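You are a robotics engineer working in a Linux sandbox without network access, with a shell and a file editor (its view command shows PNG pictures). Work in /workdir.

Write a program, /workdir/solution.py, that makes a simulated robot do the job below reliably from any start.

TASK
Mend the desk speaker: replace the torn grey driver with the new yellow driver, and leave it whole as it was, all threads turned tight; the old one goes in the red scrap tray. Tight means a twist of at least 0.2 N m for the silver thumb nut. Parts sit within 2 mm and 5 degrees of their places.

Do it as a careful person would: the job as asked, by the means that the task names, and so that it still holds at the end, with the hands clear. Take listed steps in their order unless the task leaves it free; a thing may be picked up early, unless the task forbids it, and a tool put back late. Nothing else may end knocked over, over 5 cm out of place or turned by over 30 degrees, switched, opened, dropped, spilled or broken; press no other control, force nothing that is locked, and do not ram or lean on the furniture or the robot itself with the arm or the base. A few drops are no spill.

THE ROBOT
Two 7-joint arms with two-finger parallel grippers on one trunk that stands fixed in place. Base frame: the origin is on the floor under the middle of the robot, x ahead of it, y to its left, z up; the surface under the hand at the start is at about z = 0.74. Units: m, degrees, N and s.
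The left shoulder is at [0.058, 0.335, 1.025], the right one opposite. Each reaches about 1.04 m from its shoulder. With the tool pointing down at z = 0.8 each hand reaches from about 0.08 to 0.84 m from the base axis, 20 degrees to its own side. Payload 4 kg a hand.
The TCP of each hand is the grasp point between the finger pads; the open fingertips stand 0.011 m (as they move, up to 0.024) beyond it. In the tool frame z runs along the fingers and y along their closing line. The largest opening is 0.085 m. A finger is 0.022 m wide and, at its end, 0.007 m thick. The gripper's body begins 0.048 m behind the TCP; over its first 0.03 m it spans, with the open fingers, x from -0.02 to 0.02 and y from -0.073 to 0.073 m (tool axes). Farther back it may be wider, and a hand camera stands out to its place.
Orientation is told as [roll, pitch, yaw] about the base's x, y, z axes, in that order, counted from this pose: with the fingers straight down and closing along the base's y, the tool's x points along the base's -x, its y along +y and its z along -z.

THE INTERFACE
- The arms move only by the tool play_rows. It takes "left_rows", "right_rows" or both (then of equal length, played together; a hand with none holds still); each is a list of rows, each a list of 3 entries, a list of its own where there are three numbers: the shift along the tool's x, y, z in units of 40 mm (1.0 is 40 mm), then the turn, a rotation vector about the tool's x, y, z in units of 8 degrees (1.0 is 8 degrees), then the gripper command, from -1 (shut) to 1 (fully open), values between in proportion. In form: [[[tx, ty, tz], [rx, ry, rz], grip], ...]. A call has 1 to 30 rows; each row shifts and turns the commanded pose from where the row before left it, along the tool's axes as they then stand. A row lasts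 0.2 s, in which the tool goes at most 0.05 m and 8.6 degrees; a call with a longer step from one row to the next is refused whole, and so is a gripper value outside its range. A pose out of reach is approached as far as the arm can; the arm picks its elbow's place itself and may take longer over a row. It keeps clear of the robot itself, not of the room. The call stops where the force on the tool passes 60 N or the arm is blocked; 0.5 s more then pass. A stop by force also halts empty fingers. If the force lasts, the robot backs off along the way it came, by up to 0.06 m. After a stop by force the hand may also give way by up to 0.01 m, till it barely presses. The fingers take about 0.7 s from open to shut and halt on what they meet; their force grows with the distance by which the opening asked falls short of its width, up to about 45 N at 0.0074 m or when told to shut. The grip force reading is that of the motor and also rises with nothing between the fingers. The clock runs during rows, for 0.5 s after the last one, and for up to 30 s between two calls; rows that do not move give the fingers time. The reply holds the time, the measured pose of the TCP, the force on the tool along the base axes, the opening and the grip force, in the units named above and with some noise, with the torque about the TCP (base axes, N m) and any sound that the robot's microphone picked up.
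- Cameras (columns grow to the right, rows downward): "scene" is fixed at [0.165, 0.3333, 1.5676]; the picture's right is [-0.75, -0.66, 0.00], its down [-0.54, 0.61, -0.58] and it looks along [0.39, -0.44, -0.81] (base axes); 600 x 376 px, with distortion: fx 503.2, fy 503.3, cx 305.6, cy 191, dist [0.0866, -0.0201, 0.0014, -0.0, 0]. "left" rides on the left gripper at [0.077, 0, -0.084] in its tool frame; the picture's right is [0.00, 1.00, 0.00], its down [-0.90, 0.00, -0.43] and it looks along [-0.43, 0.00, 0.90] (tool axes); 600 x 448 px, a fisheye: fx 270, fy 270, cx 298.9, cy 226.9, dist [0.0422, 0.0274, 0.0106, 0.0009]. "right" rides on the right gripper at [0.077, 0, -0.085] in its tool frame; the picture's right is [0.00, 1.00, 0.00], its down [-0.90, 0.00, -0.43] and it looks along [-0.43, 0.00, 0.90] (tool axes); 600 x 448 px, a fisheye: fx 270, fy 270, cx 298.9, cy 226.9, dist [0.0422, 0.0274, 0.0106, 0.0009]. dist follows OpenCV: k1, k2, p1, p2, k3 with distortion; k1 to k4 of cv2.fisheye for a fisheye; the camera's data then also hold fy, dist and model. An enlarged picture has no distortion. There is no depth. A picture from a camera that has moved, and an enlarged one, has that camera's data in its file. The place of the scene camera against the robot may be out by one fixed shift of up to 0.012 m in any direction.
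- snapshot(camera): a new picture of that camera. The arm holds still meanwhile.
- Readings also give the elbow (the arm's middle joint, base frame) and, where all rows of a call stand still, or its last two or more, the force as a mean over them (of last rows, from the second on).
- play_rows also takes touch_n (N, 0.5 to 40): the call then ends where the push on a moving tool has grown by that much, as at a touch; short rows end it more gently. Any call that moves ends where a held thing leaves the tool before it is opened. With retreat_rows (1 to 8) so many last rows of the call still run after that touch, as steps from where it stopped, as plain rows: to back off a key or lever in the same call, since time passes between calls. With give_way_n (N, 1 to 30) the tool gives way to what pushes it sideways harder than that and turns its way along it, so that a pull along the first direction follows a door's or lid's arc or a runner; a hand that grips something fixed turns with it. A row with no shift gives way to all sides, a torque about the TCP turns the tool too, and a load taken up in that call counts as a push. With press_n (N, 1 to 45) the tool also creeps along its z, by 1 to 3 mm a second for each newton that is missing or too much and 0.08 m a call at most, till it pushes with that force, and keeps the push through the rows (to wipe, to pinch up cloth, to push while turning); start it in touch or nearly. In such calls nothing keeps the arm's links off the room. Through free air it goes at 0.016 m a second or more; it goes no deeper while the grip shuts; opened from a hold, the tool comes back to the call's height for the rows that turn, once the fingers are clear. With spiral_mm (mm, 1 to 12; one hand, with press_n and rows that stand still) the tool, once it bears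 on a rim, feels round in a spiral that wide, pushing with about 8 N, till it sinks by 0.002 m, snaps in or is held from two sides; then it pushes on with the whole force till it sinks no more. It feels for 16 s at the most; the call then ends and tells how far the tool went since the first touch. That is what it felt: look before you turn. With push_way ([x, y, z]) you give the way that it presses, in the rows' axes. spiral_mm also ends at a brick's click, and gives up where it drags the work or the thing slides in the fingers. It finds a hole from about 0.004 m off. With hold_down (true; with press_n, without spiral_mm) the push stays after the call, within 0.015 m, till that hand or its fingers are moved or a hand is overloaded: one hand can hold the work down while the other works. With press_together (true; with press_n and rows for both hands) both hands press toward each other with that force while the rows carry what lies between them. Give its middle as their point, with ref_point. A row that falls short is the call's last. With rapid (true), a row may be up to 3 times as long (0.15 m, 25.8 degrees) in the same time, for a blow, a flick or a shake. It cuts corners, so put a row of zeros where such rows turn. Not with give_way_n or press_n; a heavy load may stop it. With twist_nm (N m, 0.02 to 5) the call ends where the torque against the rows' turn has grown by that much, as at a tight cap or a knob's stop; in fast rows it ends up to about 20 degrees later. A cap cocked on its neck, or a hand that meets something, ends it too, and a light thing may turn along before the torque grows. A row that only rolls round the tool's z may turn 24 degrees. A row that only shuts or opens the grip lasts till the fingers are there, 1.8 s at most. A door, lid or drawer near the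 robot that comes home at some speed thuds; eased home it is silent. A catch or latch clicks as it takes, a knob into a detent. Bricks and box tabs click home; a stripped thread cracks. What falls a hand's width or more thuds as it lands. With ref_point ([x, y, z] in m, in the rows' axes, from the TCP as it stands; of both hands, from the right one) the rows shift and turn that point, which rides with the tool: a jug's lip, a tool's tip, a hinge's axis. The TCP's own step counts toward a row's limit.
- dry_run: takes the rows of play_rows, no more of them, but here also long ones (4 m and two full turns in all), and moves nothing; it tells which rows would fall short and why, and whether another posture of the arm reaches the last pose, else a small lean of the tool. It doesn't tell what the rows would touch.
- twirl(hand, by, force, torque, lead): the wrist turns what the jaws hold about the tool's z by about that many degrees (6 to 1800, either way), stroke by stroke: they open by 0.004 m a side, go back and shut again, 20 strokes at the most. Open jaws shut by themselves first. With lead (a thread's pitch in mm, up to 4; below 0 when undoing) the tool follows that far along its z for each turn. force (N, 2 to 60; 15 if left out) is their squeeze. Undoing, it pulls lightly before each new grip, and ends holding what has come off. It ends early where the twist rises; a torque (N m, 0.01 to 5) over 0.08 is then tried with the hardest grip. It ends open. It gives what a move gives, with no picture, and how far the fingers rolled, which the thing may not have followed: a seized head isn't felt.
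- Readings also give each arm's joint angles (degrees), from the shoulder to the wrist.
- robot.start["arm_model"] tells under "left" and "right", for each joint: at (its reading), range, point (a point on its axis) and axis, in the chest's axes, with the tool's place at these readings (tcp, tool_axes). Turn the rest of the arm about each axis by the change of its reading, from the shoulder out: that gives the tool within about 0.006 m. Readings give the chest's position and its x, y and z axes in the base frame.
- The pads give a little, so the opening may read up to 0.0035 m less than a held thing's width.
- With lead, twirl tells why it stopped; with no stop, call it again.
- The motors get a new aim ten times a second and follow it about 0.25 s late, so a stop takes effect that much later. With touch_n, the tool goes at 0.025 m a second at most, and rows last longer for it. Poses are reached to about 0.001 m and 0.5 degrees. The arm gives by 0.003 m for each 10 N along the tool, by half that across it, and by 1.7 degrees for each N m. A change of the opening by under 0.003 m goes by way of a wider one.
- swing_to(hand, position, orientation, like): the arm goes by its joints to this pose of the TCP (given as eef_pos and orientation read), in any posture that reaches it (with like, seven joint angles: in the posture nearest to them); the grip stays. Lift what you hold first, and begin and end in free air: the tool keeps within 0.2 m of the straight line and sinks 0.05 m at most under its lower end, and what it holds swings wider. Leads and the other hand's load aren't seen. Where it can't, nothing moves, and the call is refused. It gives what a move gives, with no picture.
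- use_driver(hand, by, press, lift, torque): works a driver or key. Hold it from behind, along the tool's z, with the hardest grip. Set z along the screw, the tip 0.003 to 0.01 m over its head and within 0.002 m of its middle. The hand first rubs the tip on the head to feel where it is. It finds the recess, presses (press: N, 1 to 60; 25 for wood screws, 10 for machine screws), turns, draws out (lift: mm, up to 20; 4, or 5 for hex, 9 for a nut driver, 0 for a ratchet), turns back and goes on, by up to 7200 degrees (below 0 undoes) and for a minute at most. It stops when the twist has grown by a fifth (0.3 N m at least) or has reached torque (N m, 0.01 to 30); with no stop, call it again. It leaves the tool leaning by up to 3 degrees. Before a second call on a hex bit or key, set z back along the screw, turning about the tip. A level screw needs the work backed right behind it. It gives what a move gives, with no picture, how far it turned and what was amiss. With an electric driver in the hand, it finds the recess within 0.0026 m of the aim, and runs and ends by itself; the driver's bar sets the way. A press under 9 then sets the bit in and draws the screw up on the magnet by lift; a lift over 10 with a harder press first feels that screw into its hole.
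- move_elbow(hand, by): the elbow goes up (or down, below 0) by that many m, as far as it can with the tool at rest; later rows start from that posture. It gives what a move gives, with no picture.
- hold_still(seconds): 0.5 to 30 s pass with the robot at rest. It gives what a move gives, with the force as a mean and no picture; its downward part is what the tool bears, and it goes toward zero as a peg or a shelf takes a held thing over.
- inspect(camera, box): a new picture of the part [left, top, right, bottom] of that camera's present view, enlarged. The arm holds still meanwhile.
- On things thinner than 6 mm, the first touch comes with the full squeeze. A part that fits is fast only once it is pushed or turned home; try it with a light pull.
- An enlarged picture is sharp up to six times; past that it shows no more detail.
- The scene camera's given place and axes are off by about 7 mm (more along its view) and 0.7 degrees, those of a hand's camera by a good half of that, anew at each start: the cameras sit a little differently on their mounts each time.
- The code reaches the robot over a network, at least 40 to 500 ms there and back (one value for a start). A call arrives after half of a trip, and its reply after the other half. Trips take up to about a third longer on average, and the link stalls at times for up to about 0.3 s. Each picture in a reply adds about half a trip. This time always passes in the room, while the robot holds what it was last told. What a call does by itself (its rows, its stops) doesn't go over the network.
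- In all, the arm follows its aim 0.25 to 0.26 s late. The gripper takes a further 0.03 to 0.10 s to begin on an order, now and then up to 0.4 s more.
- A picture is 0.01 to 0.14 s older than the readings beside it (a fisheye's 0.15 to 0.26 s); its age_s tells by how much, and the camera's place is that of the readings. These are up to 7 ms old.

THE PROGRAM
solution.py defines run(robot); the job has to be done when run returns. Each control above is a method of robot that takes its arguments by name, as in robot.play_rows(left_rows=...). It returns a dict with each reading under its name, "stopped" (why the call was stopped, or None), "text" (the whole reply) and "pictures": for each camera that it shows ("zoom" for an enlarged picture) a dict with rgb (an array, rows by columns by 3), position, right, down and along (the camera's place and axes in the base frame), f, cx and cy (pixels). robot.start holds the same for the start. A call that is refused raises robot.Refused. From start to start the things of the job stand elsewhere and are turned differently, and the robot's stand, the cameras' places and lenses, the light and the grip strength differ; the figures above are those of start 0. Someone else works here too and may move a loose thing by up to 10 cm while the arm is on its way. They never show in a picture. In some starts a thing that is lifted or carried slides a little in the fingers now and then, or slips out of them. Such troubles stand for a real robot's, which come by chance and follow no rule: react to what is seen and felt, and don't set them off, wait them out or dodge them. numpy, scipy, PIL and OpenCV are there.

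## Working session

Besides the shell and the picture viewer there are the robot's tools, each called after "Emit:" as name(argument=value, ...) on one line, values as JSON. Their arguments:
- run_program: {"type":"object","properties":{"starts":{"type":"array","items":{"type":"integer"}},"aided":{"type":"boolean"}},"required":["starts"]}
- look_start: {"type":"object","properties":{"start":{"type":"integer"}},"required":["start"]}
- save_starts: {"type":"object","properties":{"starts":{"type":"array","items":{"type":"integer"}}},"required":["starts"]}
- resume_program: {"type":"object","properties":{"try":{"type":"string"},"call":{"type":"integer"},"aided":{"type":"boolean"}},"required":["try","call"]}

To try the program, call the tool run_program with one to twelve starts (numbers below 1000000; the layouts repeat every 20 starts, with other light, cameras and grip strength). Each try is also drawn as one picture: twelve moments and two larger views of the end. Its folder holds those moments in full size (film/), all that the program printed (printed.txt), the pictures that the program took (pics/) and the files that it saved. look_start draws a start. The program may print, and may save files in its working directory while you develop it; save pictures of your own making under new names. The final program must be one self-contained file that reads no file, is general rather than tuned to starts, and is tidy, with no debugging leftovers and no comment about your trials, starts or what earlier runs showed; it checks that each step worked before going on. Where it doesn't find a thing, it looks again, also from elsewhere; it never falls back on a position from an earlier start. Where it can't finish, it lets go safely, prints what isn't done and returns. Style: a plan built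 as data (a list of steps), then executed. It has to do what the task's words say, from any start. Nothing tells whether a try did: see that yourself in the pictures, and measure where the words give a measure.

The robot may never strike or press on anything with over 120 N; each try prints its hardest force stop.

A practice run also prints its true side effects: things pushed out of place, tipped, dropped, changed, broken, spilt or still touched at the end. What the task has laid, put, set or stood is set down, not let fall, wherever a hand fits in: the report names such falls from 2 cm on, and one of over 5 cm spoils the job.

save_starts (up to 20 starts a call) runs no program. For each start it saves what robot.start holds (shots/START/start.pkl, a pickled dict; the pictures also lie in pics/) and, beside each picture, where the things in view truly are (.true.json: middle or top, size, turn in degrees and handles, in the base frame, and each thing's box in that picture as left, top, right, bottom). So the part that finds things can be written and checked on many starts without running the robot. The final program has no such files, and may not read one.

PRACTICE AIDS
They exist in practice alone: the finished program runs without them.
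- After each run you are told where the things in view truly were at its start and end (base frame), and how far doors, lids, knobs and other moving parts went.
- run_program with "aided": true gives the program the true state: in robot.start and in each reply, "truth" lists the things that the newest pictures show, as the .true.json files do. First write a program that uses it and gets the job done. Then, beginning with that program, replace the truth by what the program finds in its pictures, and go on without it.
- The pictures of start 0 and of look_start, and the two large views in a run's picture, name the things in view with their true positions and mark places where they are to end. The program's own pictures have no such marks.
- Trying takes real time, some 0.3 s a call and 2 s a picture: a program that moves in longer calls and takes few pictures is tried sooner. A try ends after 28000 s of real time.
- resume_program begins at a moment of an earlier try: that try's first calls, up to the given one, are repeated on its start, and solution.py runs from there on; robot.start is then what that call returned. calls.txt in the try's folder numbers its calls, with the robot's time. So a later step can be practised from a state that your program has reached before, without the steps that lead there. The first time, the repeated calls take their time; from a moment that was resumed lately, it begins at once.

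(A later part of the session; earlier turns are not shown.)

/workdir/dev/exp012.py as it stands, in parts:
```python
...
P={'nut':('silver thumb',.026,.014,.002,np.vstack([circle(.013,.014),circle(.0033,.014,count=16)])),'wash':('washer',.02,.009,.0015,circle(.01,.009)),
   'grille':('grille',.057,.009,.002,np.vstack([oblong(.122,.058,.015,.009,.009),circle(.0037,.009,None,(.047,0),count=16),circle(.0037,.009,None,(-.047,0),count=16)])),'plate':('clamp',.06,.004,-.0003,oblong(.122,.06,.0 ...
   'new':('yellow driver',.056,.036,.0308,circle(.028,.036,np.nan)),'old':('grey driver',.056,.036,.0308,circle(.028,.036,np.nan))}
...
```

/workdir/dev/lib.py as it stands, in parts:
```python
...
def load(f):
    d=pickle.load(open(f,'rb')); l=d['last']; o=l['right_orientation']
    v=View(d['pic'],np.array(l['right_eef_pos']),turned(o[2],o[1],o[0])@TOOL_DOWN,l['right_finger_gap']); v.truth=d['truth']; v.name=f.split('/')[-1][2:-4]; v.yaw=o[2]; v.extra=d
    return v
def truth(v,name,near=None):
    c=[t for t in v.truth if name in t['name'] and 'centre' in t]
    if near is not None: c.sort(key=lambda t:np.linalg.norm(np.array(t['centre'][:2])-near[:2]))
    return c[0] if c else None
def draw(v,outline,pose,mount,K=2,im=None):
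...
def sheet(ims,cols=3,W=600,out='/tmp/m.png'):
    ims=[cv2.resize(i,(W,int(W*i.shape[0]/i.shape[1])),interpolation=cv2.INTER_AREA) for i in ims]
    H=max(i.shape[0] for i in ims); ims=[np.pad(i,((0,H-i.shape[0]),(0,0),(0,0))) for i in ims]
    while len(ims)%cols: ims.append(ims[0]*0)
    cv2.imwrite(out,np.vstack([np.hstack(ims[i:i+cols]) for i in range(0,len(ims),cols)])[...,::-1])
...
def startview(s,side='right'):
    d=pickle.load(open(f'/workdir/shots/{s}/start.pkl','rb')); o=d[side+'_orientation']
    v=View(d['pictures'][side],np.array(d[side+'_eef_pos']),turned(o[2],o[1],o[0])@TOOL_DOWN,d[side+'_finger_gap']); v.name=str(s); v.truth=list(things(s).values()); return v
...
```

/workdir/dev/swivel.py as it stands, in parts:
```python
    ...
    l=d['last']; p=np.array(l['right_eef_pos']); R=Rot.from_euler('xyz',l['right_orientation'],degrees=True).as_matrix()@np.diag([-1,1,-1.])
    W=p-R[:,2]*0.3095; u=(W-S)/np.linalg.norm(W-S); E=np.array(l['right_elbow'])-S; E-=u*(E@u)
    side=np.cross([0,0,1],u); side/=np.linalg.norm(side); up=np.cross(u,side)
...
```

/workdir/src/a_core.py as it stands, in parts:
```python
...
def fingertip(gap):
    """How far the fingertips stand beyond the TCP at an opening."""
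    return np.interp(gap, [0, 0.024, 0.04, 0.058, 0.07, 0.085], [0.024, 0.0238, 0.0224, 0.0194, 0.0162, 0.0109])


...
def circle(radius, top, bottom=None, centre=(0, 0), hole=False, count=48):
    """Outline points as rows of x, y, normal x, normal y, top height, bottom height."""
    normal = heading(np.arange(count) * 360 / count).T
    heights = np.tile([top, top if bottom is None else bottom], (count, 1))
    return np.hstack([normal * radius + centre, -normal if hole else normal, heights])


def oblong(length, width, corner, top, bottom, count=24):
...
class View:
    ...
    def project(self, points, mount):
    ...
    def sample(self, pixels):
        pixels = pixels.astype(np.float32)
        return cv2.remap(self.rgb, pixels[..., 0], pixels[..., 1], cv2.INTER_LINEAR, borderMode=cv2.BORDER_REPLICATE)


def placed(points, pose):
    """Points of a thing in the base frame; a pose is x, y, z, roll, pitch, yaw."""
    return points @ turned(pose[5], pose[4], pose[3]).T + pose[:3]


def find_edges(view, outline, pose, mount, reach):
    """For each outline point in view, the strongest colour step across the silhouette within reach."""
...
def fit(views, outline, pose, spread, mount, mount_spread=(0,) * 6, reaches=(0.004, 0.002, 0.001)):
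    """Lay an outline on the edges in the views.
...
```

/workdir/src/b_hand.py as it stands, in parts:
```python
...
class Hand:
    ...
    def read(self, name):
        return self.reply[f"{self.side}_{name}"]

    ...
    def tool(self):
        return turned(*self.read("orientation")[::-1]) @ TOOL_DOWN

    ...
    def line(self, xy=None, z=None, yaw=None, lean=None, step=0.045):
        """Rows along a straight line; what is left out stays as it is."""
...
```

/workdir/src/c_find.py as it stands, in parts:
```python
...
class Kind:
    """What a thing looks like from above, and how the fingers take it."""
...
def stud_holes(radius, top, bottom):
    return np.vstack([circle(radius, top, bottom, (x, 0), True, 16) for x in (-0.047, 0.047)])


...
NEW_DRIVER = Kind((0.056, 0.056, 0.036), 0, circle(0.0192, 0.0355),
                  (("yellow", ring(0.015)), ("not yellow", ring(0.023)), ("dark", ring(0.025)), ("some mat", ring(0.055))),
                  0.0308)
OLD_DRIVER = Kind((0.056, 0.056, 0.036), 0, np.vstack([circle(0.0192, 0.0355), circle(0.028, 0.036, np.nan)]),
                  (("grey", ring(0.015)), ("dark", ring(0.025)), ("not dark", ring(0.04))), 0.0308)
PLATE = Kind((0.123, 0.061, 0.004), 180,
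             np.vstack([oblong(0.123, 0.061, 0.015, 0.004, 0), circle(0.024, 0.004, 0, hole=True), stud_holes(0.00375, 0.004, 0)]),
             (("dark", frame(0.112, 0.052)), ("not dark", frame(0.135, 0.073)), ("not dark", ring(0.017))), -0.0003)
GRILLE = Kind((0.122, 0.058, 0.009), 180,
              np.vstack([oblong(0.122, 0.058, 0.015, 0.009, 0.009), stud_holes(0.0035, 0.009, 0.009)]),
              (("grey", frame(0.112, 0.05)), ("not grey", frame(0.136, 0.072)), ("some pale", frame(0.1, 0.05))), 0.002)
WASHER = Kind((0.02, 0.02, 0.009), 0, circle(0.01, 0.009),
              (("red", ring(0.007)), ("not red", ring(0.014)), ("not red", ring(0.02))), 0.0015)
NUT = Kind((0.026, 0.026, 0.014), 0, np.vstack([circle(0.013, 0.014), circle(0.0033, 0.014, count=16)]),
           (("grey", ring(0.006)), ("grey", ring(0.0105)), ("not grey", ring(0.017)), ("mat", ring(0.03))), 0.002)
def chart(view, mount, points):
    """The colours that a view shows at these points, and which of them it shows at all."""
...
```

```bash
cd /workdir/dev; cat > t_wall.py <<'E'
from lib import *
m=np.zeros(6); ims=[]
for s in range(20):
    v=startview(s); xs=np.arange(.7,.1,-.002); ys=np.arange(-.1,-.9,-.002); P=np.dstack(np.broadcast_arrays(xs[:,None],ys,.74))
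    c=chart(v,m,P); b=cv2.morphologyEx((c['bare']&c['seen']).astype(np.uint8),cv2.MORPH_OPEN,np.ones((9,9)))
    im=v.sample(v.project(P,m)).clip(0,255).astype(np.uint8); out=[]
    for x in (.36,.55):
        i=int((.7-x)/.002); j=np.flatnonzero(b[i]).max(); out.append(round(ys[j],3)); cv2.line(im,(j+85,i-15),(j+85,i+15),(255,0,0),2)
    cv2.circle(im,(int((-.1+.41)/.002),int((.7-.25)/.002)),25,(0,255,0)); cv2.putText(im,str(s),(4,24),0,.9,(0,255,0),2)
    print(s,out,truth(v,'cabinet')['centre'][:2],'front',round(xs[np.flatnonzero(b.any(1)).max()],3), pickle.load(open(f'../shots/{s}/start.pkl','rb'))['right_elbow']); ims.append(im)
sheet(ims,5,360)
E
python3 t_wall.py
```

```text
0 [np.float64(-0.352), np.float64(-0.352)] [0.513, -0.054] front 0.332 [0.2445, -0.4094, 1.3978]
1 [np.float64(-0.456), np.float64(-0.456)] [0.435, -0.152] front 0.27 [0.2351, -0.2235, 1.3941]
2 [np.float64(-0.36), np.float64(-0.36)] [0.449, -0.02] front 0.278 [0.2025, -0.3114, 1.4203]
3 [np.float64(-0.406), np.float64(-0.406)] [0.49, -0.166] front 0.236 [0.2379, -0.5148, 1.3538]
4 [np.float64(-0.358), np.float64(-0.356)] [0.438, -0.02] front 0.274 [0.2037, -0.3061, 1.4229]
5 [np.float64(-0.406), np.float64(-0.404)] [0.386, -0.219] front 0.228 [0.1778, -0.2563, 1.4214]
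6 [np.float64(-0.506), np.float64(-0.506)] [0.45, -0.242] front 0.238 [0.2044, -0.2522, 1.4146]
7 [np.float64(-0.3), np.float64(-0.3)] [0.409, -0.09] front 0.274 [0.1628, -0.419, 1.4245]
8 [np.float64(-0.304), np.float64(-0.304)] [0.43, -0.16] front 0.272 [0.0872, -0.3256, 1.4452]
9 [np.float64(-0.46), np.float64(-0.46)] [0.391, -0.182] front 0.244 [0.2181, -0.2363, 1.4036]
10 [np.float64(-0.508), np.float64(-0.508)] [0.5, -0.313] front 0.328 [0.2358, -0.3792, 1.4025]
11 [np.float64(-0.458), np.float64(-0.458)] [0.393, -0.134] front 0.244 [0.2312, -0.4482, 1.3918]
12 [np.float64(-0.552), np.float64(-0.552)] [0.392, -0.186] front 0.224 [0.1748, -0.5423, 1.3698]
13 [np.float64(-0.454), np.float64(-0.454)] [0.438, -0.146] front 0.302 [0.249, -0.1946, 1.3759]
14 [np.float64(-0.562), np.float64(-0.56)] [0.403, -0.348] front 0.226 [0.2192, -0.429, 1.4035]
15 [np.float64(-0.458), np.float64(-0.458)] [0.47, -0.215] front 0.304 [0.2911, -0.3356, 1.3769]
16 [np.float64(-0.404), np.float64(-0.404)] [0.511, -0.113] front 0.278 [0.1865, -0.4578, 1.4064]
17 [np.float64(-0.41), np.float64(-0.408)] [0.493, -0.196] front 0.274 [0.1961, -0.5274, 1.3694]
18 [np.float64(-0.51), np.float64(-0.512)] [0.379, -0.212] front 0.256 [0.2605, -0.3513, 1.3949]
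19 [np.float64(-0.402), np.float64(-0.4)] [0.433, -0.024] front 0.3 [0.2778, -0.3414, 1.3863]
```

View /tmp/m.png

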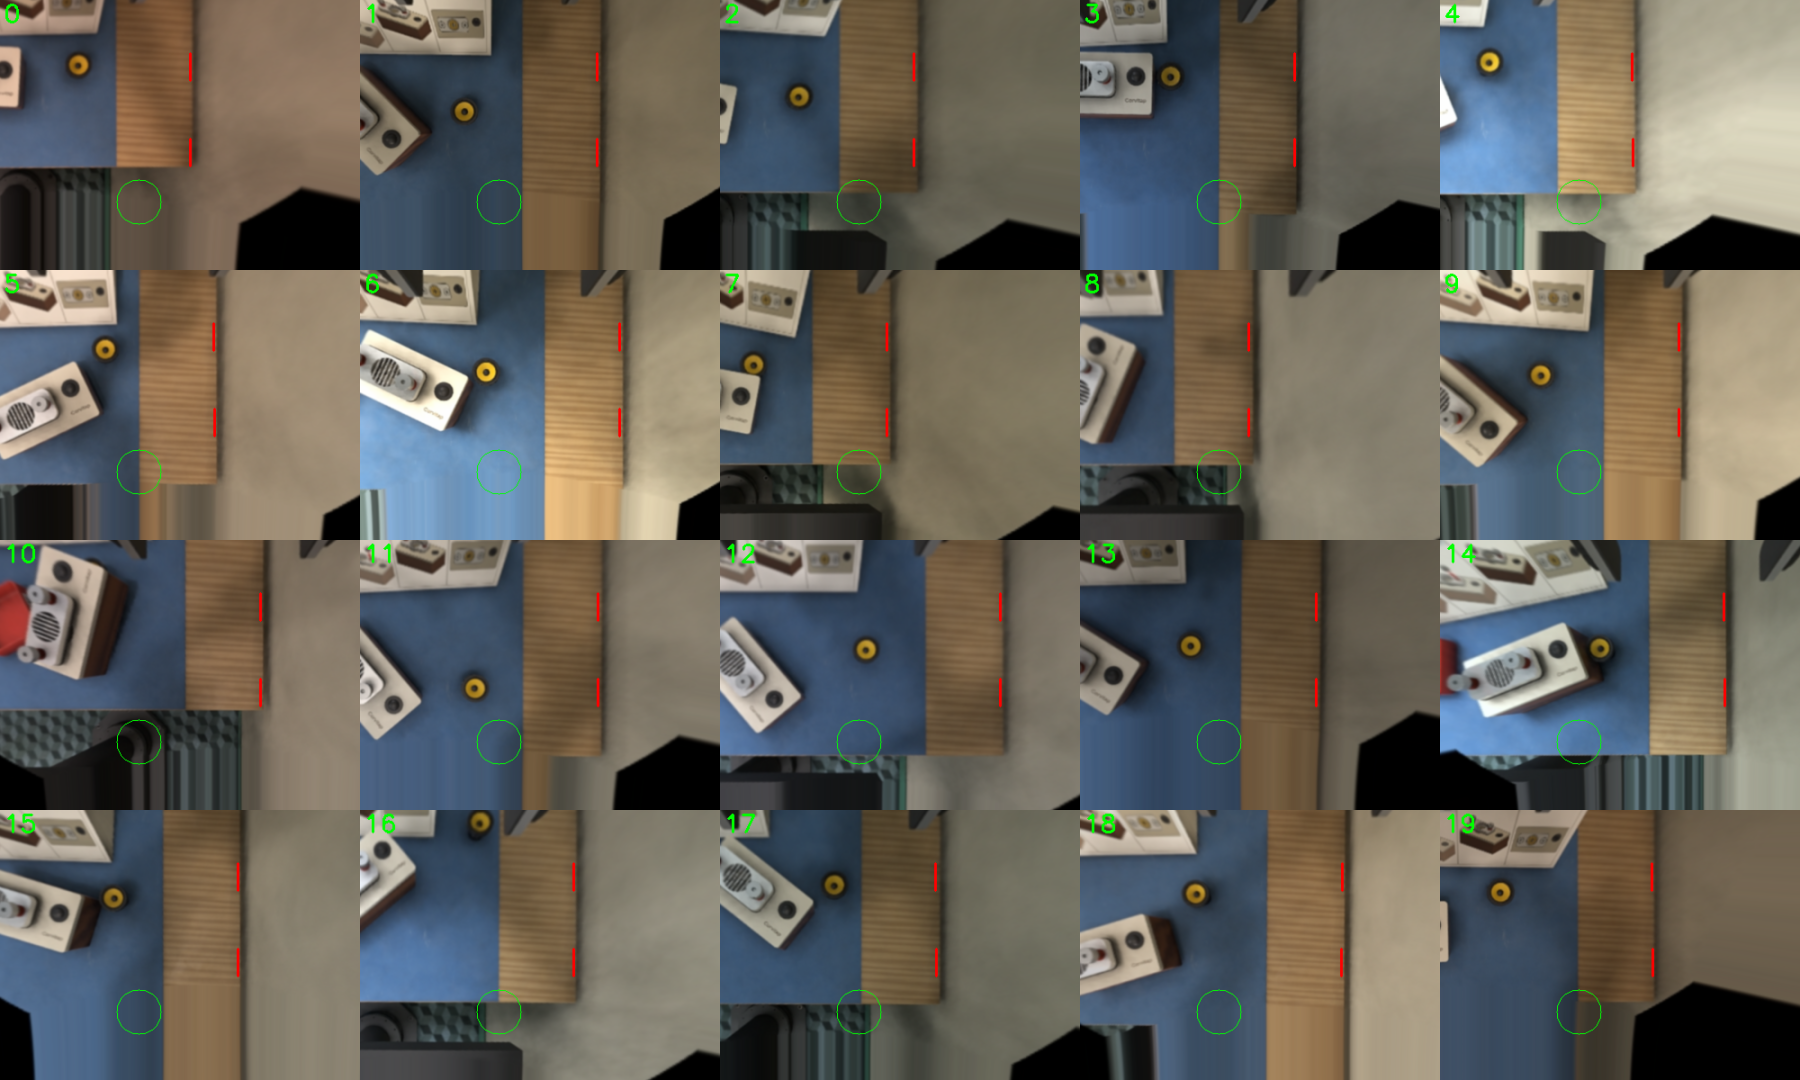

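```bash
cd /workdir; python3 - <<'E'
import re
s=open('src/c_find.py').read()
s=s.replace('''GRILLE = Kind((0.122, 0.058, 0.009), 180,
              np.vstack([oblong(0.122, 0.058, 0.015, 0.009, 0.009), stud_holes(0.0035, 0.009, 0.009)]),''','''GRILLE = Kind((0.122, 0.057, 0.009), 180,
              np.vstack([oblong(0.1224, 0.0573, 0.015, 0.009, 0.009, 12), circle(0.0243, 0.009, count=24),
                         stud_holes(0.0035, 0.009, 0.009)]),''')
s=s.replace('''PLATE = Kind((0.123, 0.061, 0.004), 180,
             np.vstack([oblong(0.123, 0.061, 0.015, 0.004, 0), circle(0.024, 0.004, 0, hole=True), stud_holes(0.00375, 0.004, 0)]),''','''PLATE = Kind((0.122, 0.06, 0.004), 180,
             np.vstack([oblong(0.1224, 0.0604, 0.015, 0.004, 0, 12), circle(0.024, 0.004, 0, hole=True),
                        stud_holes(0.0036, 0.004, 0)]),''')
open('src/c_find.py','w').write(s)
E
cd dev; cat > t_hand.py <<'E'
from lib import *
m=np.array([0.0012,0.0015,-0.0093,0.2412,-0.4395,0.2428])
K={'nut':('silver thumb',NUT),'wash':('washer',WASHER),'grille':('grille',GRILLE),'plate':('clamp',PLATE),'new':('yellow driver',NEW_DRIVER),'old':('grey driver',OLD_DRIVER)}
ims=[]
for f in sorted(glob.glob('../runs/01[02]_start0/z_*.pkl')):
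    v=load(f); w=v.name.split('_')
    if len(w)<3 or w[1] not in('table','grip','hover'): continue
    name,kind=K[w[2]]; t=truth(v,name,v.tcp); drop=kind.grip+fingertip(kind.size[1])
    if w[1]=='table':
        z=.782 if w[2]=='old' else .74; p=np.array([*t['centre'][:2],z,0,0,t['yaw']]); P,_,s=fit([v],kind.outline,p,[.004,.004,.0015*(kind.symmetry>0),0,0,2*(kind.symmetry>0)],m); print(v.name,P,round(s,2)); continue
    if w[1]=='grip': hold=(np.array([*P[:2],z])-v.tcp)@v.tool; hold[1]=0; print('  hold',np.round(hold*1e3,1))
    p=np.array([*(v.tcp+v.tool@hold),0,0,v.yaw]); out='   %-18s'%v.name
    for sp in ([.003,.003,0,0,0,2*(kind.symmetry>0)],[.003,.003,.003,0,0,2*(kind.symmetry>0)],[.003,.003,.003,0,4,2*(kind.symmetry>0)]):
        q,_,s=fit([v],kind.outline,p,sp,m,reaches=(.002,.001,.001)); out+=' %s %4.1f %.2f |'%(np.array2string(((q[:3]-v.tcp)@v.tool-hold)*1e3,formatter={'float':lambda x:'%4.1f'%x}),q[4],s)
        if sp[4]==0 and sp[2]: im=draw(v,kind.outline,q,m)
    print(out,t['tilt']); ims.append(im[250:1100,300:900] if kind.symmetry else im[560:920,420:780])
sheet([cv2.resize(i,(300,300)) for i in ims],7,260)
E
python3 t_hand.py
```

```text
009_table_old [  0.5182  -0.0339   0.782    0.       0.     -92.    ] 0.65
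  hold [-1.2  0.  50.5]
   012_grip_old       [ 0.5  1.3 -0.0]  0.0 0.55 | [ 0.8  1.3 -0.4]  0.0 0.57 | [-0.6  1.3  0.6] -1.2 0.62 | 0
017_table_new [   0.543    -0.2705    0.74      0.        0.     -107.    ] 1.0
  hold [-3.8  0.  50.2]
   020_grip_new       [-0.1  0.4  0.0]  0.0 0.79 | [-1.3  0.4  1.7]  0.0 1.00 | [-0.7  0.4  1.4]  0.6 1.00 | 0
   022_hover_new      [-1.9  1.1  0.0]  0.0 0.98 | [-2.8  1.1  1.3]  0.0 1.00 | [-2.1  1.1  0.8]  0.8 1.00 | 0
028_table_plate [  0.3732  -0.0509   0.7414   0.       0.     -91.993 ] 0.82
  hold [-0.1  0.  19.1]
   031_grip_plate     [-1.7  1.1  0.0]  0.0 0.38 | [-0.2  1.3 -2.1]  0.0 0.78 | [-0.3  1.3 -1.9] -0.5 0.80 | 0
   033_hover_plate    [-0.5  1.1  0.0]  0.0 0.55 | [-0.1  1.0 -2.0]  0.0 0.69 | [-0.4  1.1 -1.5] -1.1 0.83 | 0
039_table_grille [  0.3885   0.1098   0.7417   0.       0.     -92.8801] 0.93
  hold [ 0.8  0.  21.7]
   042_grip_grille    [-0.5  0.9  0.0]  0.0 0.51 | [-0.2  1.1 -1.6]  0.0 0.88 | [-0.2  1.1 -1.5] -0.1 0.87 | 0
   044_hover_grille   [-0.5  1.1  0.0]  0.0 0.51 | [-0.2  1.2 -1.5]  0.0 0.81 | [-0.3  1.1 -1.3] -0.3 0.81 | 0
050_table_wash [  0.4396  -0.2401   0.74     0.       0.     -84.    ] 1.0
  hold [ 0.6  0.  25.4]
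   053_grip_wash      [-1.0  0.5  0.0]  0.0 0.80 | [-0.5  0.5 -0.7]  0.0 0.87 | [-0.7  0.5 -0.5] -0.4 0.83 | 0
   055_hover_wash     [-0.8  0.4 -0.0]  0.0 0.55 | [-2.5  0.6  1.9]  0.0 0.65 | [-1.2  0.5  0.6]  3.3 0.84 | 0
061_table_wash [  0.44    -0.2905   0.74     0.       0.     -86.    ] 1.0
  hold [ 0.1  0.  25.2]
   064_grip_wash      [-1.0  0.5 -0.0]  0.0 0.84 | [-0.1  0.5 -1.1]  0.0 0.81 | [-0.7  0.5 -0.6] -1.1 0.81 | 1
   066_hover_wash     [-1.3  0.8 -0.0]  0.0 0.64 | [-2.0  0.8  0.9]  0.0 0.64 | [-1.3  0.8  0.1]  2.5 0.84 | 1
072_table_nut [  0.3897  -0.2204   0.74     0.       0.     130.    ] 1.0
  hold [-0.1  0.  26. ]
   075_grip_nut       [-0.8  0.2  0.0]  0.0 0.87 | [-1.7  0.2  1.0]  0.0 0.93 | [-1.5  0.2  0.9]  0.3 0.91 | 1
   077_hover_nut      [-1.6 -0.1 -0.0]  0.0 0.14 | [-1.4 -0.3  0.7]  0.0 0.14 | [-0.9 -0.4  0.5]  1.7 0.14 | 1
003_table_wash [  0.4394  -0.24     0.74     0.       0.     -84.    ] 1.0
  hold [ 0.7  0.  24.9]
   006_grip_wash      [-0.8  0.5  0.0]  0.0 0.86 | [ 0.0  0.5 -1.1]  0.0 0.86 | [-0.6  0.4 -0.5] -1.0 0.86 | 1
   008_hover_wash     [-1.5  1.2  0.0]  0.0 0.68 | [-1.7  1.2  0.4]  0.0 0.71 | [-1.3  1.1 -0.0]  2.3 0.87 | 1
   012_hover_wash     [-1.2  0.7  0.0]  0.0 0.60 | [-1.4  0.7  0.3]  0.0 0.63 | [-1.1  0.7 -0.1]  2.5 0.83 | 1
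   018_hover_wash     [-1.3  0.6  0.0]  0.0 0.66 | [-2.0  0.5  0.9]  0.0 0.79 | [-1.1  0.5 -0.1]  2.4 0.90 | 1
   022_hover_wash     [-1.4  0.5  0.0]  0.0 0.66 | [-2.2  0.5  1.0]  0.0 0.76 | [-1.1  0.5 -0.2]  2.1 0.86 | 1
   027_hover_wash     [-1.4  0.6 -0.0]  0.0 0.69 | [-1.7  0.5  0.3]  0.0 0.63 | [-1.2  0.6 -0.2]  2.3 0.83 | 0
035_table_nut [  0.3897  -0.2206   0.74     0.       0.     130.    ] 1.0
  hold [-0.8  0.  26.3]
   038_grip_nut       [-0.5  0.7 -0.0]  0.0 0.89 | [-1.1  0.7  0.7]  0.0 0.89 | [-1.1  0.7  0.8]  0.2 0.89 | 1
   040_hover_nut      [-0.4  0.6 -0.0]  0.0 0.83 | [-1.6  0.6  1.7]  0.0 0.87 | [-0.9  0.6  1.0]  1.0 0.89 | 1
   046_hover_nut      [-0.4  0.3  0.0]  0.0 0.87 | [-1.5  0.4  1.4]  0.0 0.87 | [-0.9  0.4  0.9]  0.8 0.87 | 1
   050_hover_nut      [-0.3  0.5 -0.0]  0.0 0.91 | [-1.3  0.5  1.4]  0.0 0.89 | [-0.7  0.5  0.8]  1.0 0.91 | 1
   055_hover_nut      [-0.2 -0.0  0.0]  0.0 0.82 | [-0.8  0.0  0.8]  0.0 0.84 | [-0.7  0.0  0.7]  0.2 0.82 | 1
063_table_grille [  0.3885   0.1096   0.7416   0.       0.     -92.8532] 0.96
  hold [-0.2  0.  21.8]
   066_grip_grille    [ 0.2  0.7  0.0]  0.0 0.55 | [ 0.5  0.8 -1.5]  0.0 0.89 | [ 0.5  0.8 -1.4] -0.1 0.86 | 0
   068_hover_grille   [ 0.2  1.0 -0.0]  0.0 0.62 | [ 0.5  1.0 -1.7]  0.0 0.90 | [ 0.3  1.0 -1.2] -0.5 0.86 | 0
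   074_hover_grille   [ 0.0  1.1  0.0]  0.0 0.52 | [ 0.5  1.2 -2.0]  0.0 0.85 | [ 0.1  1.2 -1.6] -0.6 0.84 | 0
   080_hover_grille   [-0.3  1.1 -0.0]  0.0 0.54 | [ 0.1  1.3 -1.6]  0.0 0.85 | [ 0.0  1.3 -1.4] -0.2 0.84 | 0
   085_hover_grille   [-0.2  1.6  0.0]  0.0 0.53 | [ 0.2  1.7 -1.7]  0.0 0.86 | [ 0.2  1.7 -1.7] -0.0 0.86 | 0
```

View /tmp/m.png

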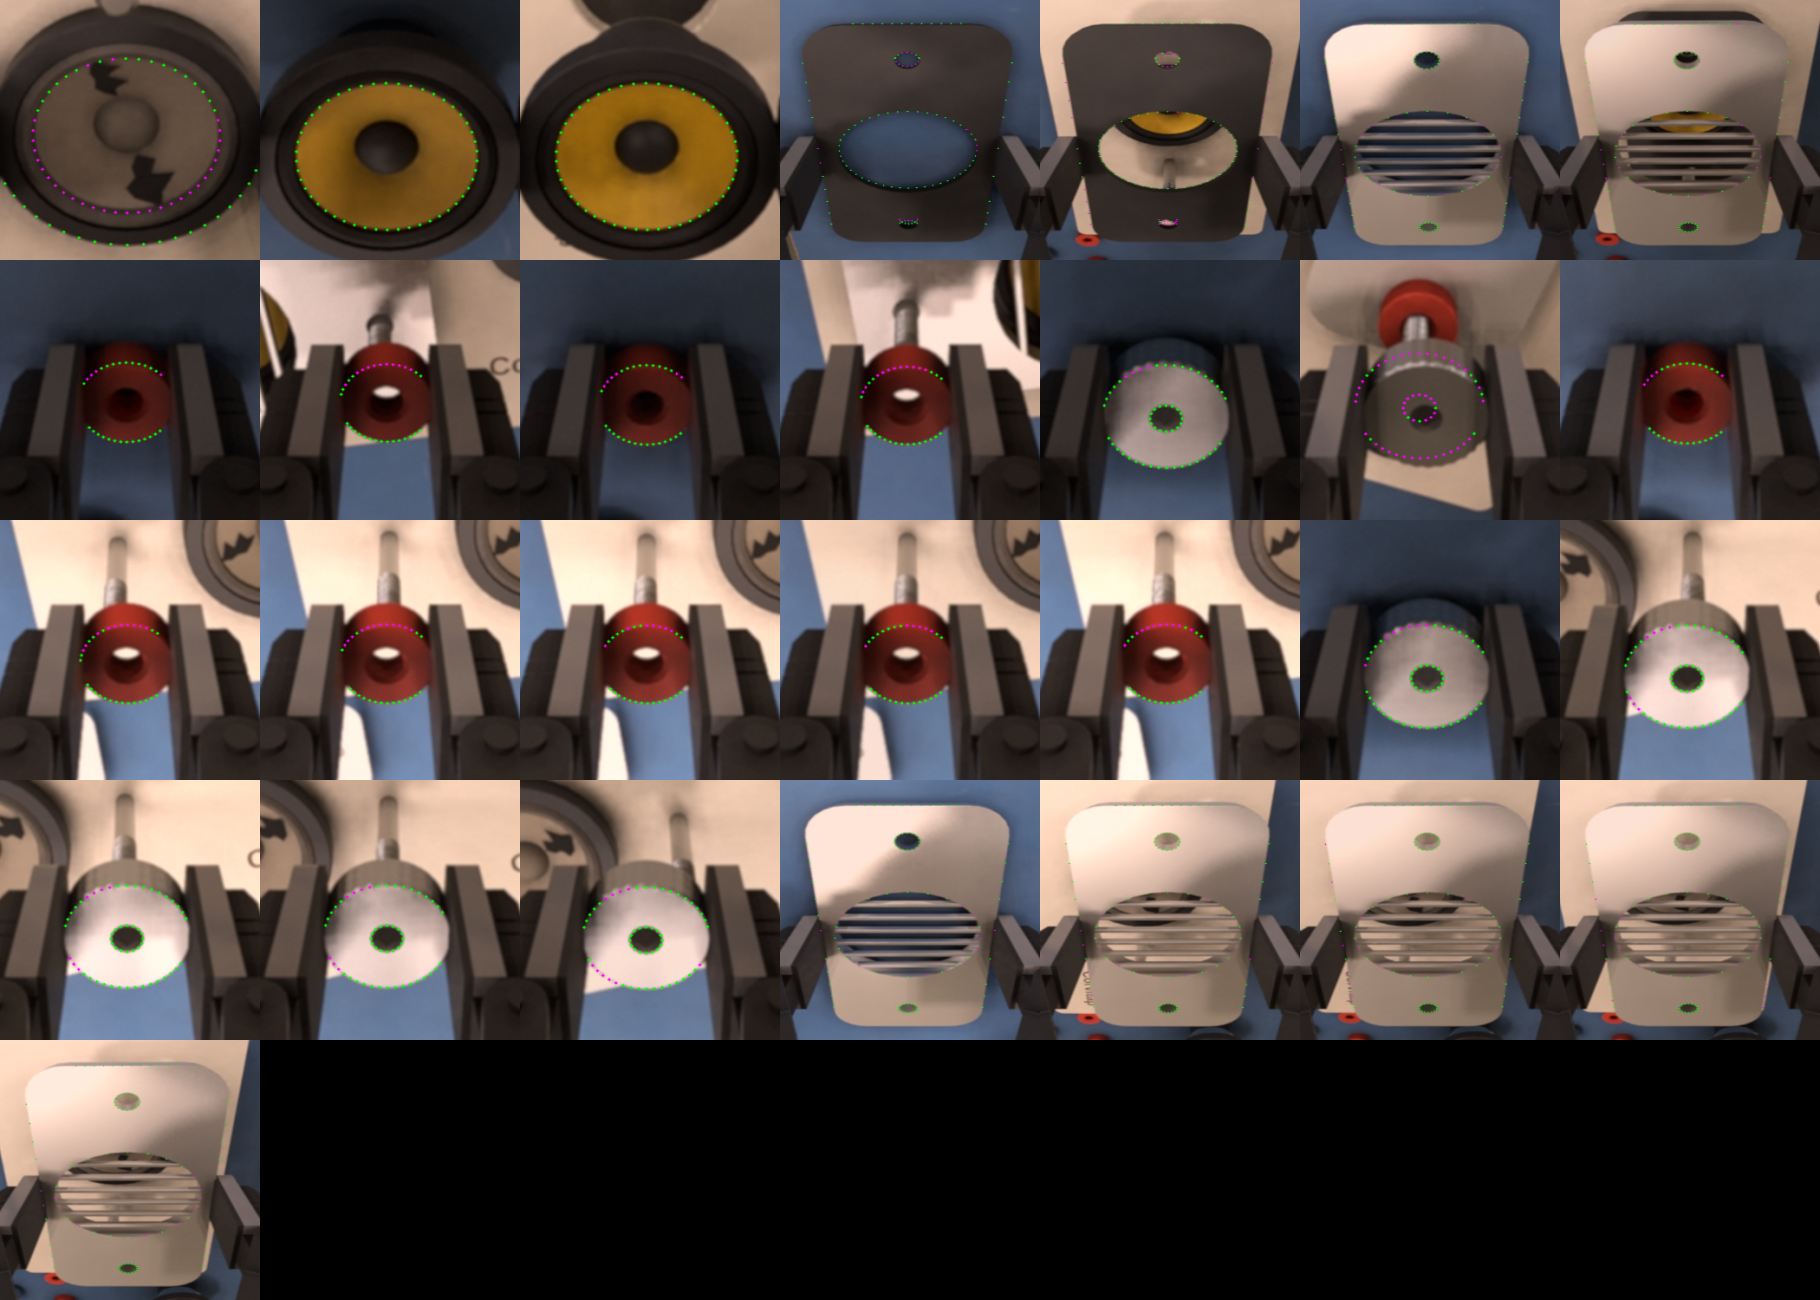

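```bash
cd /workdir/dev; cat > t_z.py <<'E'
from lib import *
V=[load(f) for f in sorted(glob.glob('../runs/009_start0/z_*cal.pkl'))]
for v in V: print(v.name,v.tcp,v.yaw)
for top,L,W in ((.072,.2,.11),(.0705,.2,.11),(.0705,.2004,.1104),(.0705,.201,.111),(.0705,.199,.109)):
    O=np.vstack([oblong(L,W,.01,top,np.nan),circle(.017,top+.0005,centre=TWEETER)])
    p,m,s=fit(V,O,[.516,-.056,.74,0,0,-92],[.01,.01,0,0,0,3],np.zeros(6),[.004,.004,.006,.5,.5,.5],(.012,.008,.005,.003,.002,.001,.001))
    r=np.concatenate([((v.project(placed(e[0],p),m)-e[1])*e[2]).sum(1)[e[3]] for v in V for e in [find_edges(v,O,p,m,.001)]])
    print(top,L,W,p,m,round(s,3),'mad',np.median(abs(r)).round(3))
    out=''
    for f,kind,z,name in [(f,k,z,n) for g,k,z,n in (('010*/z_*put_grille',GRILLE,.822,'grille'),('010*/z_*put_wash',GRILLE,.822,'grille'),('011*/z_004*',GRILLE,.822,'grille'),('010*/z_*put_plate',PLATE,.818,'clamp'),('010*/z_*put_new',NEW_DRIVER,.782,'yellow dr'),('010*/z_*table_new',NEW_DRIVER,.74,'yellow dr'),('010*/z_*table_grille',GRILLE,.74,'grille'),('010*/z_*table_plate',PLATE,.74,'clamp')) for f in glob.glob('../runs/'+g+'.pkl')]:
        v=load(f); t=truth(v,name,v.tcp); o=kind.outline
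        if z==.822: o=o[:72]
        q,_,sh=fit([v],o,[*t['centre'][:2],z,0,0,t['yaw']],[.003,.003,.003,0,0,2*(kind.symmetry>0)],m,reaches=(.002,.001,.001)); out+='  %s %.1f (%.2f)'%(v.name[4:],(q[2]-z)*1e3,sh)
    print('    ',out)
E
python3 t_z.py; grep -E "set |bottom| insert" ../runs/010_start0/printed.txt ../runs/012_start0/printed.txt | cut -c1-150 | head -60
```

```text
002_cal [ 0.5356 -0.1266  0.9703] -148.9
004_cal [ 0.4622 -0.008   0.9699] -148.8
006_cal [ 0.5153 -0.056   0.9   ] -148.6
008_cal [ 0.516  -0.0551  0.8998] -88.9
010_cal [ 0.5748 -0.0573  0.9695] -58.5
012_cal [ 0.4806 -0.0359  0.9091] -118.6
014_cal [ 0.4559 -0.0579  0.9106] -178.6
016_cal [ 0.5589 -0.0313  0.9708] 121.3
018_cal [ 0.516  -0.057   0.8981] 121.3
020_cal [ 0.5161 -0.0551  0.9004] 41.5
022_cal [ 0.4764 -0.1068  0.95  ] 91.2
0.072 0.2 0.11 [  0.5168  -0.0573   0.74     0.       0.     -92.2597] [ 0.0012  0.0015 -0.0093  0.2412 -0.4395  0.2428] 0.991 mad 0.234
       put_grille 1.9 (0.86)  put_wash 0.9 (0.80)  put_wash 1.1 (0.93)  above 1.0 (0.82)  put_plate 0.5 (0.71)  put_new -1.3 (1.00)  table_new -1.8 (1.00)  table_grille 1.7 (0.93)  table_plate 1.5 (0.84)
0.0705 0.2 0.11 [  0.5168  -0.0573   0.74     0.       0.     -92.2568] [ 0.0012  0.001  -0.0079  0.264  -0.4266  0.2357] 0.984 mad 0.229
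       put_grille 0.4 (0.88)  put_wash -0.6 (0.80)  put_wash -0.4 (0.93)  above -0.5 (0.82)  put_plate -1.0 (0.72)  put_new -2.7 (1.00)  table_new -3.2 (1.00)  table_grille 0.2 (0.93)  table_plate -0.0 (0.83)
0.0705 0.2004 0.1104 [  0.5168  -0.0573   0.74     0.       0.     -92.2256] [ 0.0011  0.001  -0.0083  0.2516 -0.3976  0.2172] 0.985 mad 0.203
       put_grille 0.8 (0.86)  put_wash -0.2 (0.80)  put_wash -0.0 (0.93)  above -0.1 (0.82)  put_plate -0.6 (0.71)  put_new -2.4 (1.00)  table_new -2.8 (1.00)  table_grille 0.6 (0.93)  table_plate 0.3 (0.83)
0.0705 0.201 0.111 [  0.5168  -0.0574   0.74     0.       0.     -92.2076] [ 0.001   0.001  -0.0089  0.2257 -0.3642  0.2027] 0.96 mad 0.223
       put_grille 1.4 (0.86)  put_wash 0.4 (0.80)  put_wash 0.5 (0.93)  above 0.5 (0.82)  put_plate 0.0 (0.70)  put_new -1.8 (1.00)  table_new -2.3 (1.00)  table_grille 1.2 (0.93)  table_plate 1.0 (0.84)
0.0705 0.199 0.109 [  0.5168  -0.0571   0.74     0.       0.     -92.2917] [ 0.0014  0.0008 -0.0069  0.2442 -0.4898  0.283 ] 0.93 mad 0.356
       put_grille -0.5 (0.88)  put_wash -1.5 (0.80)  put_wash -1.3 (0.93)  above -1.4 (0.82)  put_plate -1.9 (0.70)  put_new -3.6 (1.00)  table_new -4.2 (1.00)  table_grille -0.8 (0.93)  table_plate -1.0 (0.84)
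../runs/010_start0/printed.txt: 14 set         341.4 [0.4698 0.2213 0.7907] y-135 e [-0.3  1.   5.2] [-0.1 -0.1  0.1] F [-0.3, -1.1, -1.0] T -0.04 g 0
../runs/010_start0/printed.txt: 24 insert      361.5 [ 0.5164 -0.0283  0.8324] y-92 e [-1.4  5.   3.9] [ 0.2 -0.   0.3] F [-0.3, 1.1, -0.1] T 0.03 g 0
../runs/010_start0/printed.txt:   bottom at 0.7818666666666667
../runs/010_start0/printed.txt: 35 insert      378.7 [ 0.5175 -0.033   0.8369] y-92 e [-0.4  0.6  4.3] [-0.1  0.   0.2] F [-2.8, -0.4, 0.8] T 0.07 g 0
../runs/010_start0/printed.txt:   bottom at 0.8183333333333334
../runs/010_start0/printed.txt: 46 insert      394.7 [ 0.5179 -0.0335  0.8717] y-92 e [ 0.  -0.6 32.1] [ 0.3  0.1 -0. ] F [-2.0, 1.0, 0.2] T 0.01 g 0.
../runs/010_start0/printed.txt:   bottom at 0.8501333333333334
../runs/010_start0/printed.txt: 57 insert      411.3 [ 0.5161 -0.08    0.8743] y-190 e [-0.2  0.2 22. ] [ 0.2  0.3 -0.1] F [0.5, -0.4, 0.1] T -0.03 g 
../runs/010_start0/printed.txt:   bottom at 0.8489666666666666
../runs/010_start0/printed.txt: 68 insert      427.2 [0.522  0.0139 0.876 ] y-190 e [ 0.4  0.1 23.7] [0.  0.  0.1] F [-1.1, -0.4, 0.7] T 0.02 g 0.0192
../runs/010_start0/printed.txt:   bottom at 0.8506666666666667
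../runs/010_start0/printed.txt: 79 insert      445.6 [ 0.5164 -0.0804  0.8776] y-71 e [ 0.1  0.1 10. ] [ 0.1 -0.2  0.1] F [-0.3, -0.7, 0.6] T -0.02 g 
../runs/010_start0/printed.txt:   bottom at 0.851975
../runs/012_start0/printed.txt: 10 insert      322.9 [0.5191 0.0148 0.8634] y-190 e [0.6 1.1 0.1] [ 0.   0.1 -0.1] F [0.0, -0.6, 0.2] T 0.01 g 0.0186 
../runs/012_start0/printed.txt:   bottom 0.8381 [0.6 1.1]
../runs/012_start0/printed.txt: 14 insert      328.2 [0.5197 0.0149 0.8742] y-190 e [-0.6  1.1 10.9] [ 0.   0.1 -0.1] F [0.0, -0.6, -0.1] T -0.01 g 0.
../runs/012_start0/printed.txt:   bottom 0.8489 [0.4 1.1]
../runs/012_start0/printed.txt: 15 insert      329.5 [0.5196 0.0149 0.8741] y-190 e [-0.1  0.  10.8] [-0.1 -0.2 -0. ] F [-0.6, -0.5, 1.1] T -0.02 g 0.
../runs/012_start0/printed.txt:   bottom 0.8488 [0.3 1.1]
../runs/012_start0/printed.txt: 16 insert      330.8 [0.5195 0.015  0.8741] y-190 e [-0.1  0.1 10.8] [-0.1 -0.2 -0. ] F [-0.3, 0.7, 0.2] T 0.01 g 0.01
../runs/012_start0/printed.txt:   bottom 0.8488 [0.2 1.2]
../runs/012_start0/printed.txt: 20 insert      336.2 [0.5189 0.0155 0.8736] y-190 e [-0.3  0.5 10.3] [-0.2 -0.3 -0.1] F [0.0, -0.5, 0.6] T 0.04 g 0.01
../runs/012_start0/printed.txt:   bottom 0.8483 [-0.3  1.5]
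../runs/012_start0/printed.txt: 24 insert      341.3 [0.519  0.0166 0.8749] y-190 e [ 0.   0.9 11.6] [-0.1 -0.2 -0. ] F [0.2, -0.8, 1.2] T 0.04 g 0.01
../runs/012_start0/printed.txt:   bottom 0.8496 [0.  2.7]
../runs/012_start0/printed.txt:   bottom 0.8106 [-1.1  1.2]
../runs/012_start0/printed.txt: 29 insert      353.9 [0.5165 0.0143 0.8748] y-190 e [-0.1  0.2 11.5] [-0.1 -0.3 -0.1] F [0.7, 1.2, 0.2] T -0.02 g 0.01
../runs/012_start0/printed.txt:   bottom 0.8495 [-2.6  0.2]
../runs/012_start0/printed.txt:   bottom 0.8107 [-1.8  0.4]
../runs/012_start0/printed.txt: 32 set         364.2 [ 0.4389 -0.2402  0.7641] y-190 e [ 0.2 -0.1  3.8] [-0.1  0.2  0.1] F [0.3, -0.3, 0.6] T 0.03 g 0
../runs/012_start0/printed.txt: 42 insert      379.5 [ 0.5171 -0.0811  0.8776] y-200 e [ 0.7 -0.6  8. ] [-0.  -0.1 -0.1] F [-0.5, -0.1, 0.5] T 0.01 g 
../runs/012_start0/printed.txt:   bottom 0.8520 [ 0.7 -0.6]
../runs/012_start0/printed.txt: 43 insert      380.9 [ 0.517  -0.0807  0.8771] y-200 e [-0.1  0.4  7.5] [0.4 0.2 0.4] F [-0.8, 0.5, 1.5] T 0.0 g 0.026
../runs/012_start0/printed.txt:   bottom 0.8515 [ 0.6 -0.2]
../runs/012_start0/printed.txt: 44 insert      382.1 [ 0.5167 -0.0806  0.8767] y-200 e [-0.3  0.1  7.1] [-0.  -0.1 -0. ] F [-0.6, -0.1, 0.3] T 0.02 g 
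../runs/012_start0/printed.txt:   bottom 0.8511 [ 0.3 -0.1]
../runs/012_start0/printed.txt: 48 insert      387.4 [ 0.517  -0.0805  0.8772] y-200 e [-0.1 -0.2  7.6] [ 0.  -0.2  0.2] F [-0.1, -0.3, -0.5] T -0.01 
../runs/012_start0/printed.txt:   bottom 0.8516 [ 0.6 -0.2]
../runs/012_start0/printed.txt: 52 insert      392.8 [ 0.5159 -0.0797  0.8722] y-200 e [-0.5 -0.6  2.6] [-0.1  0.3 -0.1] F [1.1, 0.6, -0.6] T 0.01 g 0
../runs/012_start0/printed.txt:   bottom 0.8466 [-0.5  0.6]
../runs/012_start0/printed.txt:   bottom 0.8460 [-9.3 -3.6]
../runs/012_start0/printed.txt: 57 insert      413.6 [ 0.5117 -0.0787  0.8733] y-200 e [-0.5  1.2  3.7] [ 0.   0.  -0.1] F [0.3, 0.9, 1.0] T 0.01 g 0.
../runs/012_start0/printed.txt:   bottom 0.8477 [-2.5  1.2]
../runs/012_start0/printed.txt:   bottom 0.8164 [2.2 1.2]
../runs/012_start0/printed.txt: 60 set         432.4 [ 0.388  -0.2199  0.7659] y-200 e [-1.1 -0.2  5.3] [ 0.   0.1 -0.2] F [1.2, -0.5, -0.1] T 0.0 g 0
../runs/012_start0/printed.txt: 70 insert      450.5 [ 0.5141 -0.0332  0.8731] y-93 e [ 1.   0.9 16.5] [ 0.   0.1 -0.2] F [-0.1, -0.8, -0.4] T 0.02 g 
../runs/012_start0/printed.txt:   bottom 0.8515 [1.  0.9]
../runs/012_start0/printed.txt: 71 insert      451.8 [ 0.5131 -0.0337  0.8733] y-93 e [-1.  -0.5 16.7] [ 0.   0.1 -0. ] F [0.0, -0.3, 0.4] T 0.0 g 0.0
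../runs/012_start0/printed.txt:   bottom 0.8517 [-0.   0.4]
../runs/012_start0/printed.txt: 72 insert      453.1 [ 0.5133 -0.0335  0.8733] y-93 e [ 0.2  0.2 16.7] [ 0.   0.1 -0. ] F [-0.1, -1.0, -0.1] T 0.04 g 
../runs/012_start0/printed.txt:   bottom 0.8517 [0.2 0.6]
../runs/012_start0/printed.txt: 76 insert      458.1 [ 0.5113 -0.0356  0.8734] y-93 e [ 0.3 -0.  16.8] [0.  0.1 0. ] F [-0.4, -0.3, 0.7] T 0.01 g 0.05
../runs/012_start0/printed.txt:   bottom 0.8518 [ 1.3 -0. ]
../runs/012_start0/printed.txt: 77 insert      459.3 [ 0.5111 -0.0353  0.8734] y-93 e [-0.2  0.3 16.8] [ 0.   0.1 -0. ] F [-0.1, -0.3, 0.4] T -0.02 g 
../runs/012_start0/printed.txt:   bottom 0.8518 [1.1 0.3]
../runs/012_start0/printed.txt: 78 insert      460.6 [ 0.5112 -0.0351  0.8735] y-93 e [ 0.1  0.2 16.9] [-0.  -0.6 -0. ] F [-0.1, -0.3, -0.4] T 0.01 g 
../runs/012_start0/printed.txt:   bottom 0.8519 [1.2 0.5]
../runs/012_start0/printed.txt: 82 insert      465.5 [ 0.508  -0.0343  0.8731] y-93 e [-0.8 -0.2 16.5] [ 0.   0.2 -0. ] F [-1.1, 0.4, 0.5] T -0.06 g 0
../runs/012_start0/printed.txt:   bottom 0.8515 [-0.8  1.6]
../runs/012_start0/printed.txt:   bottom 0.8179 [-6.7 -0.5]
```

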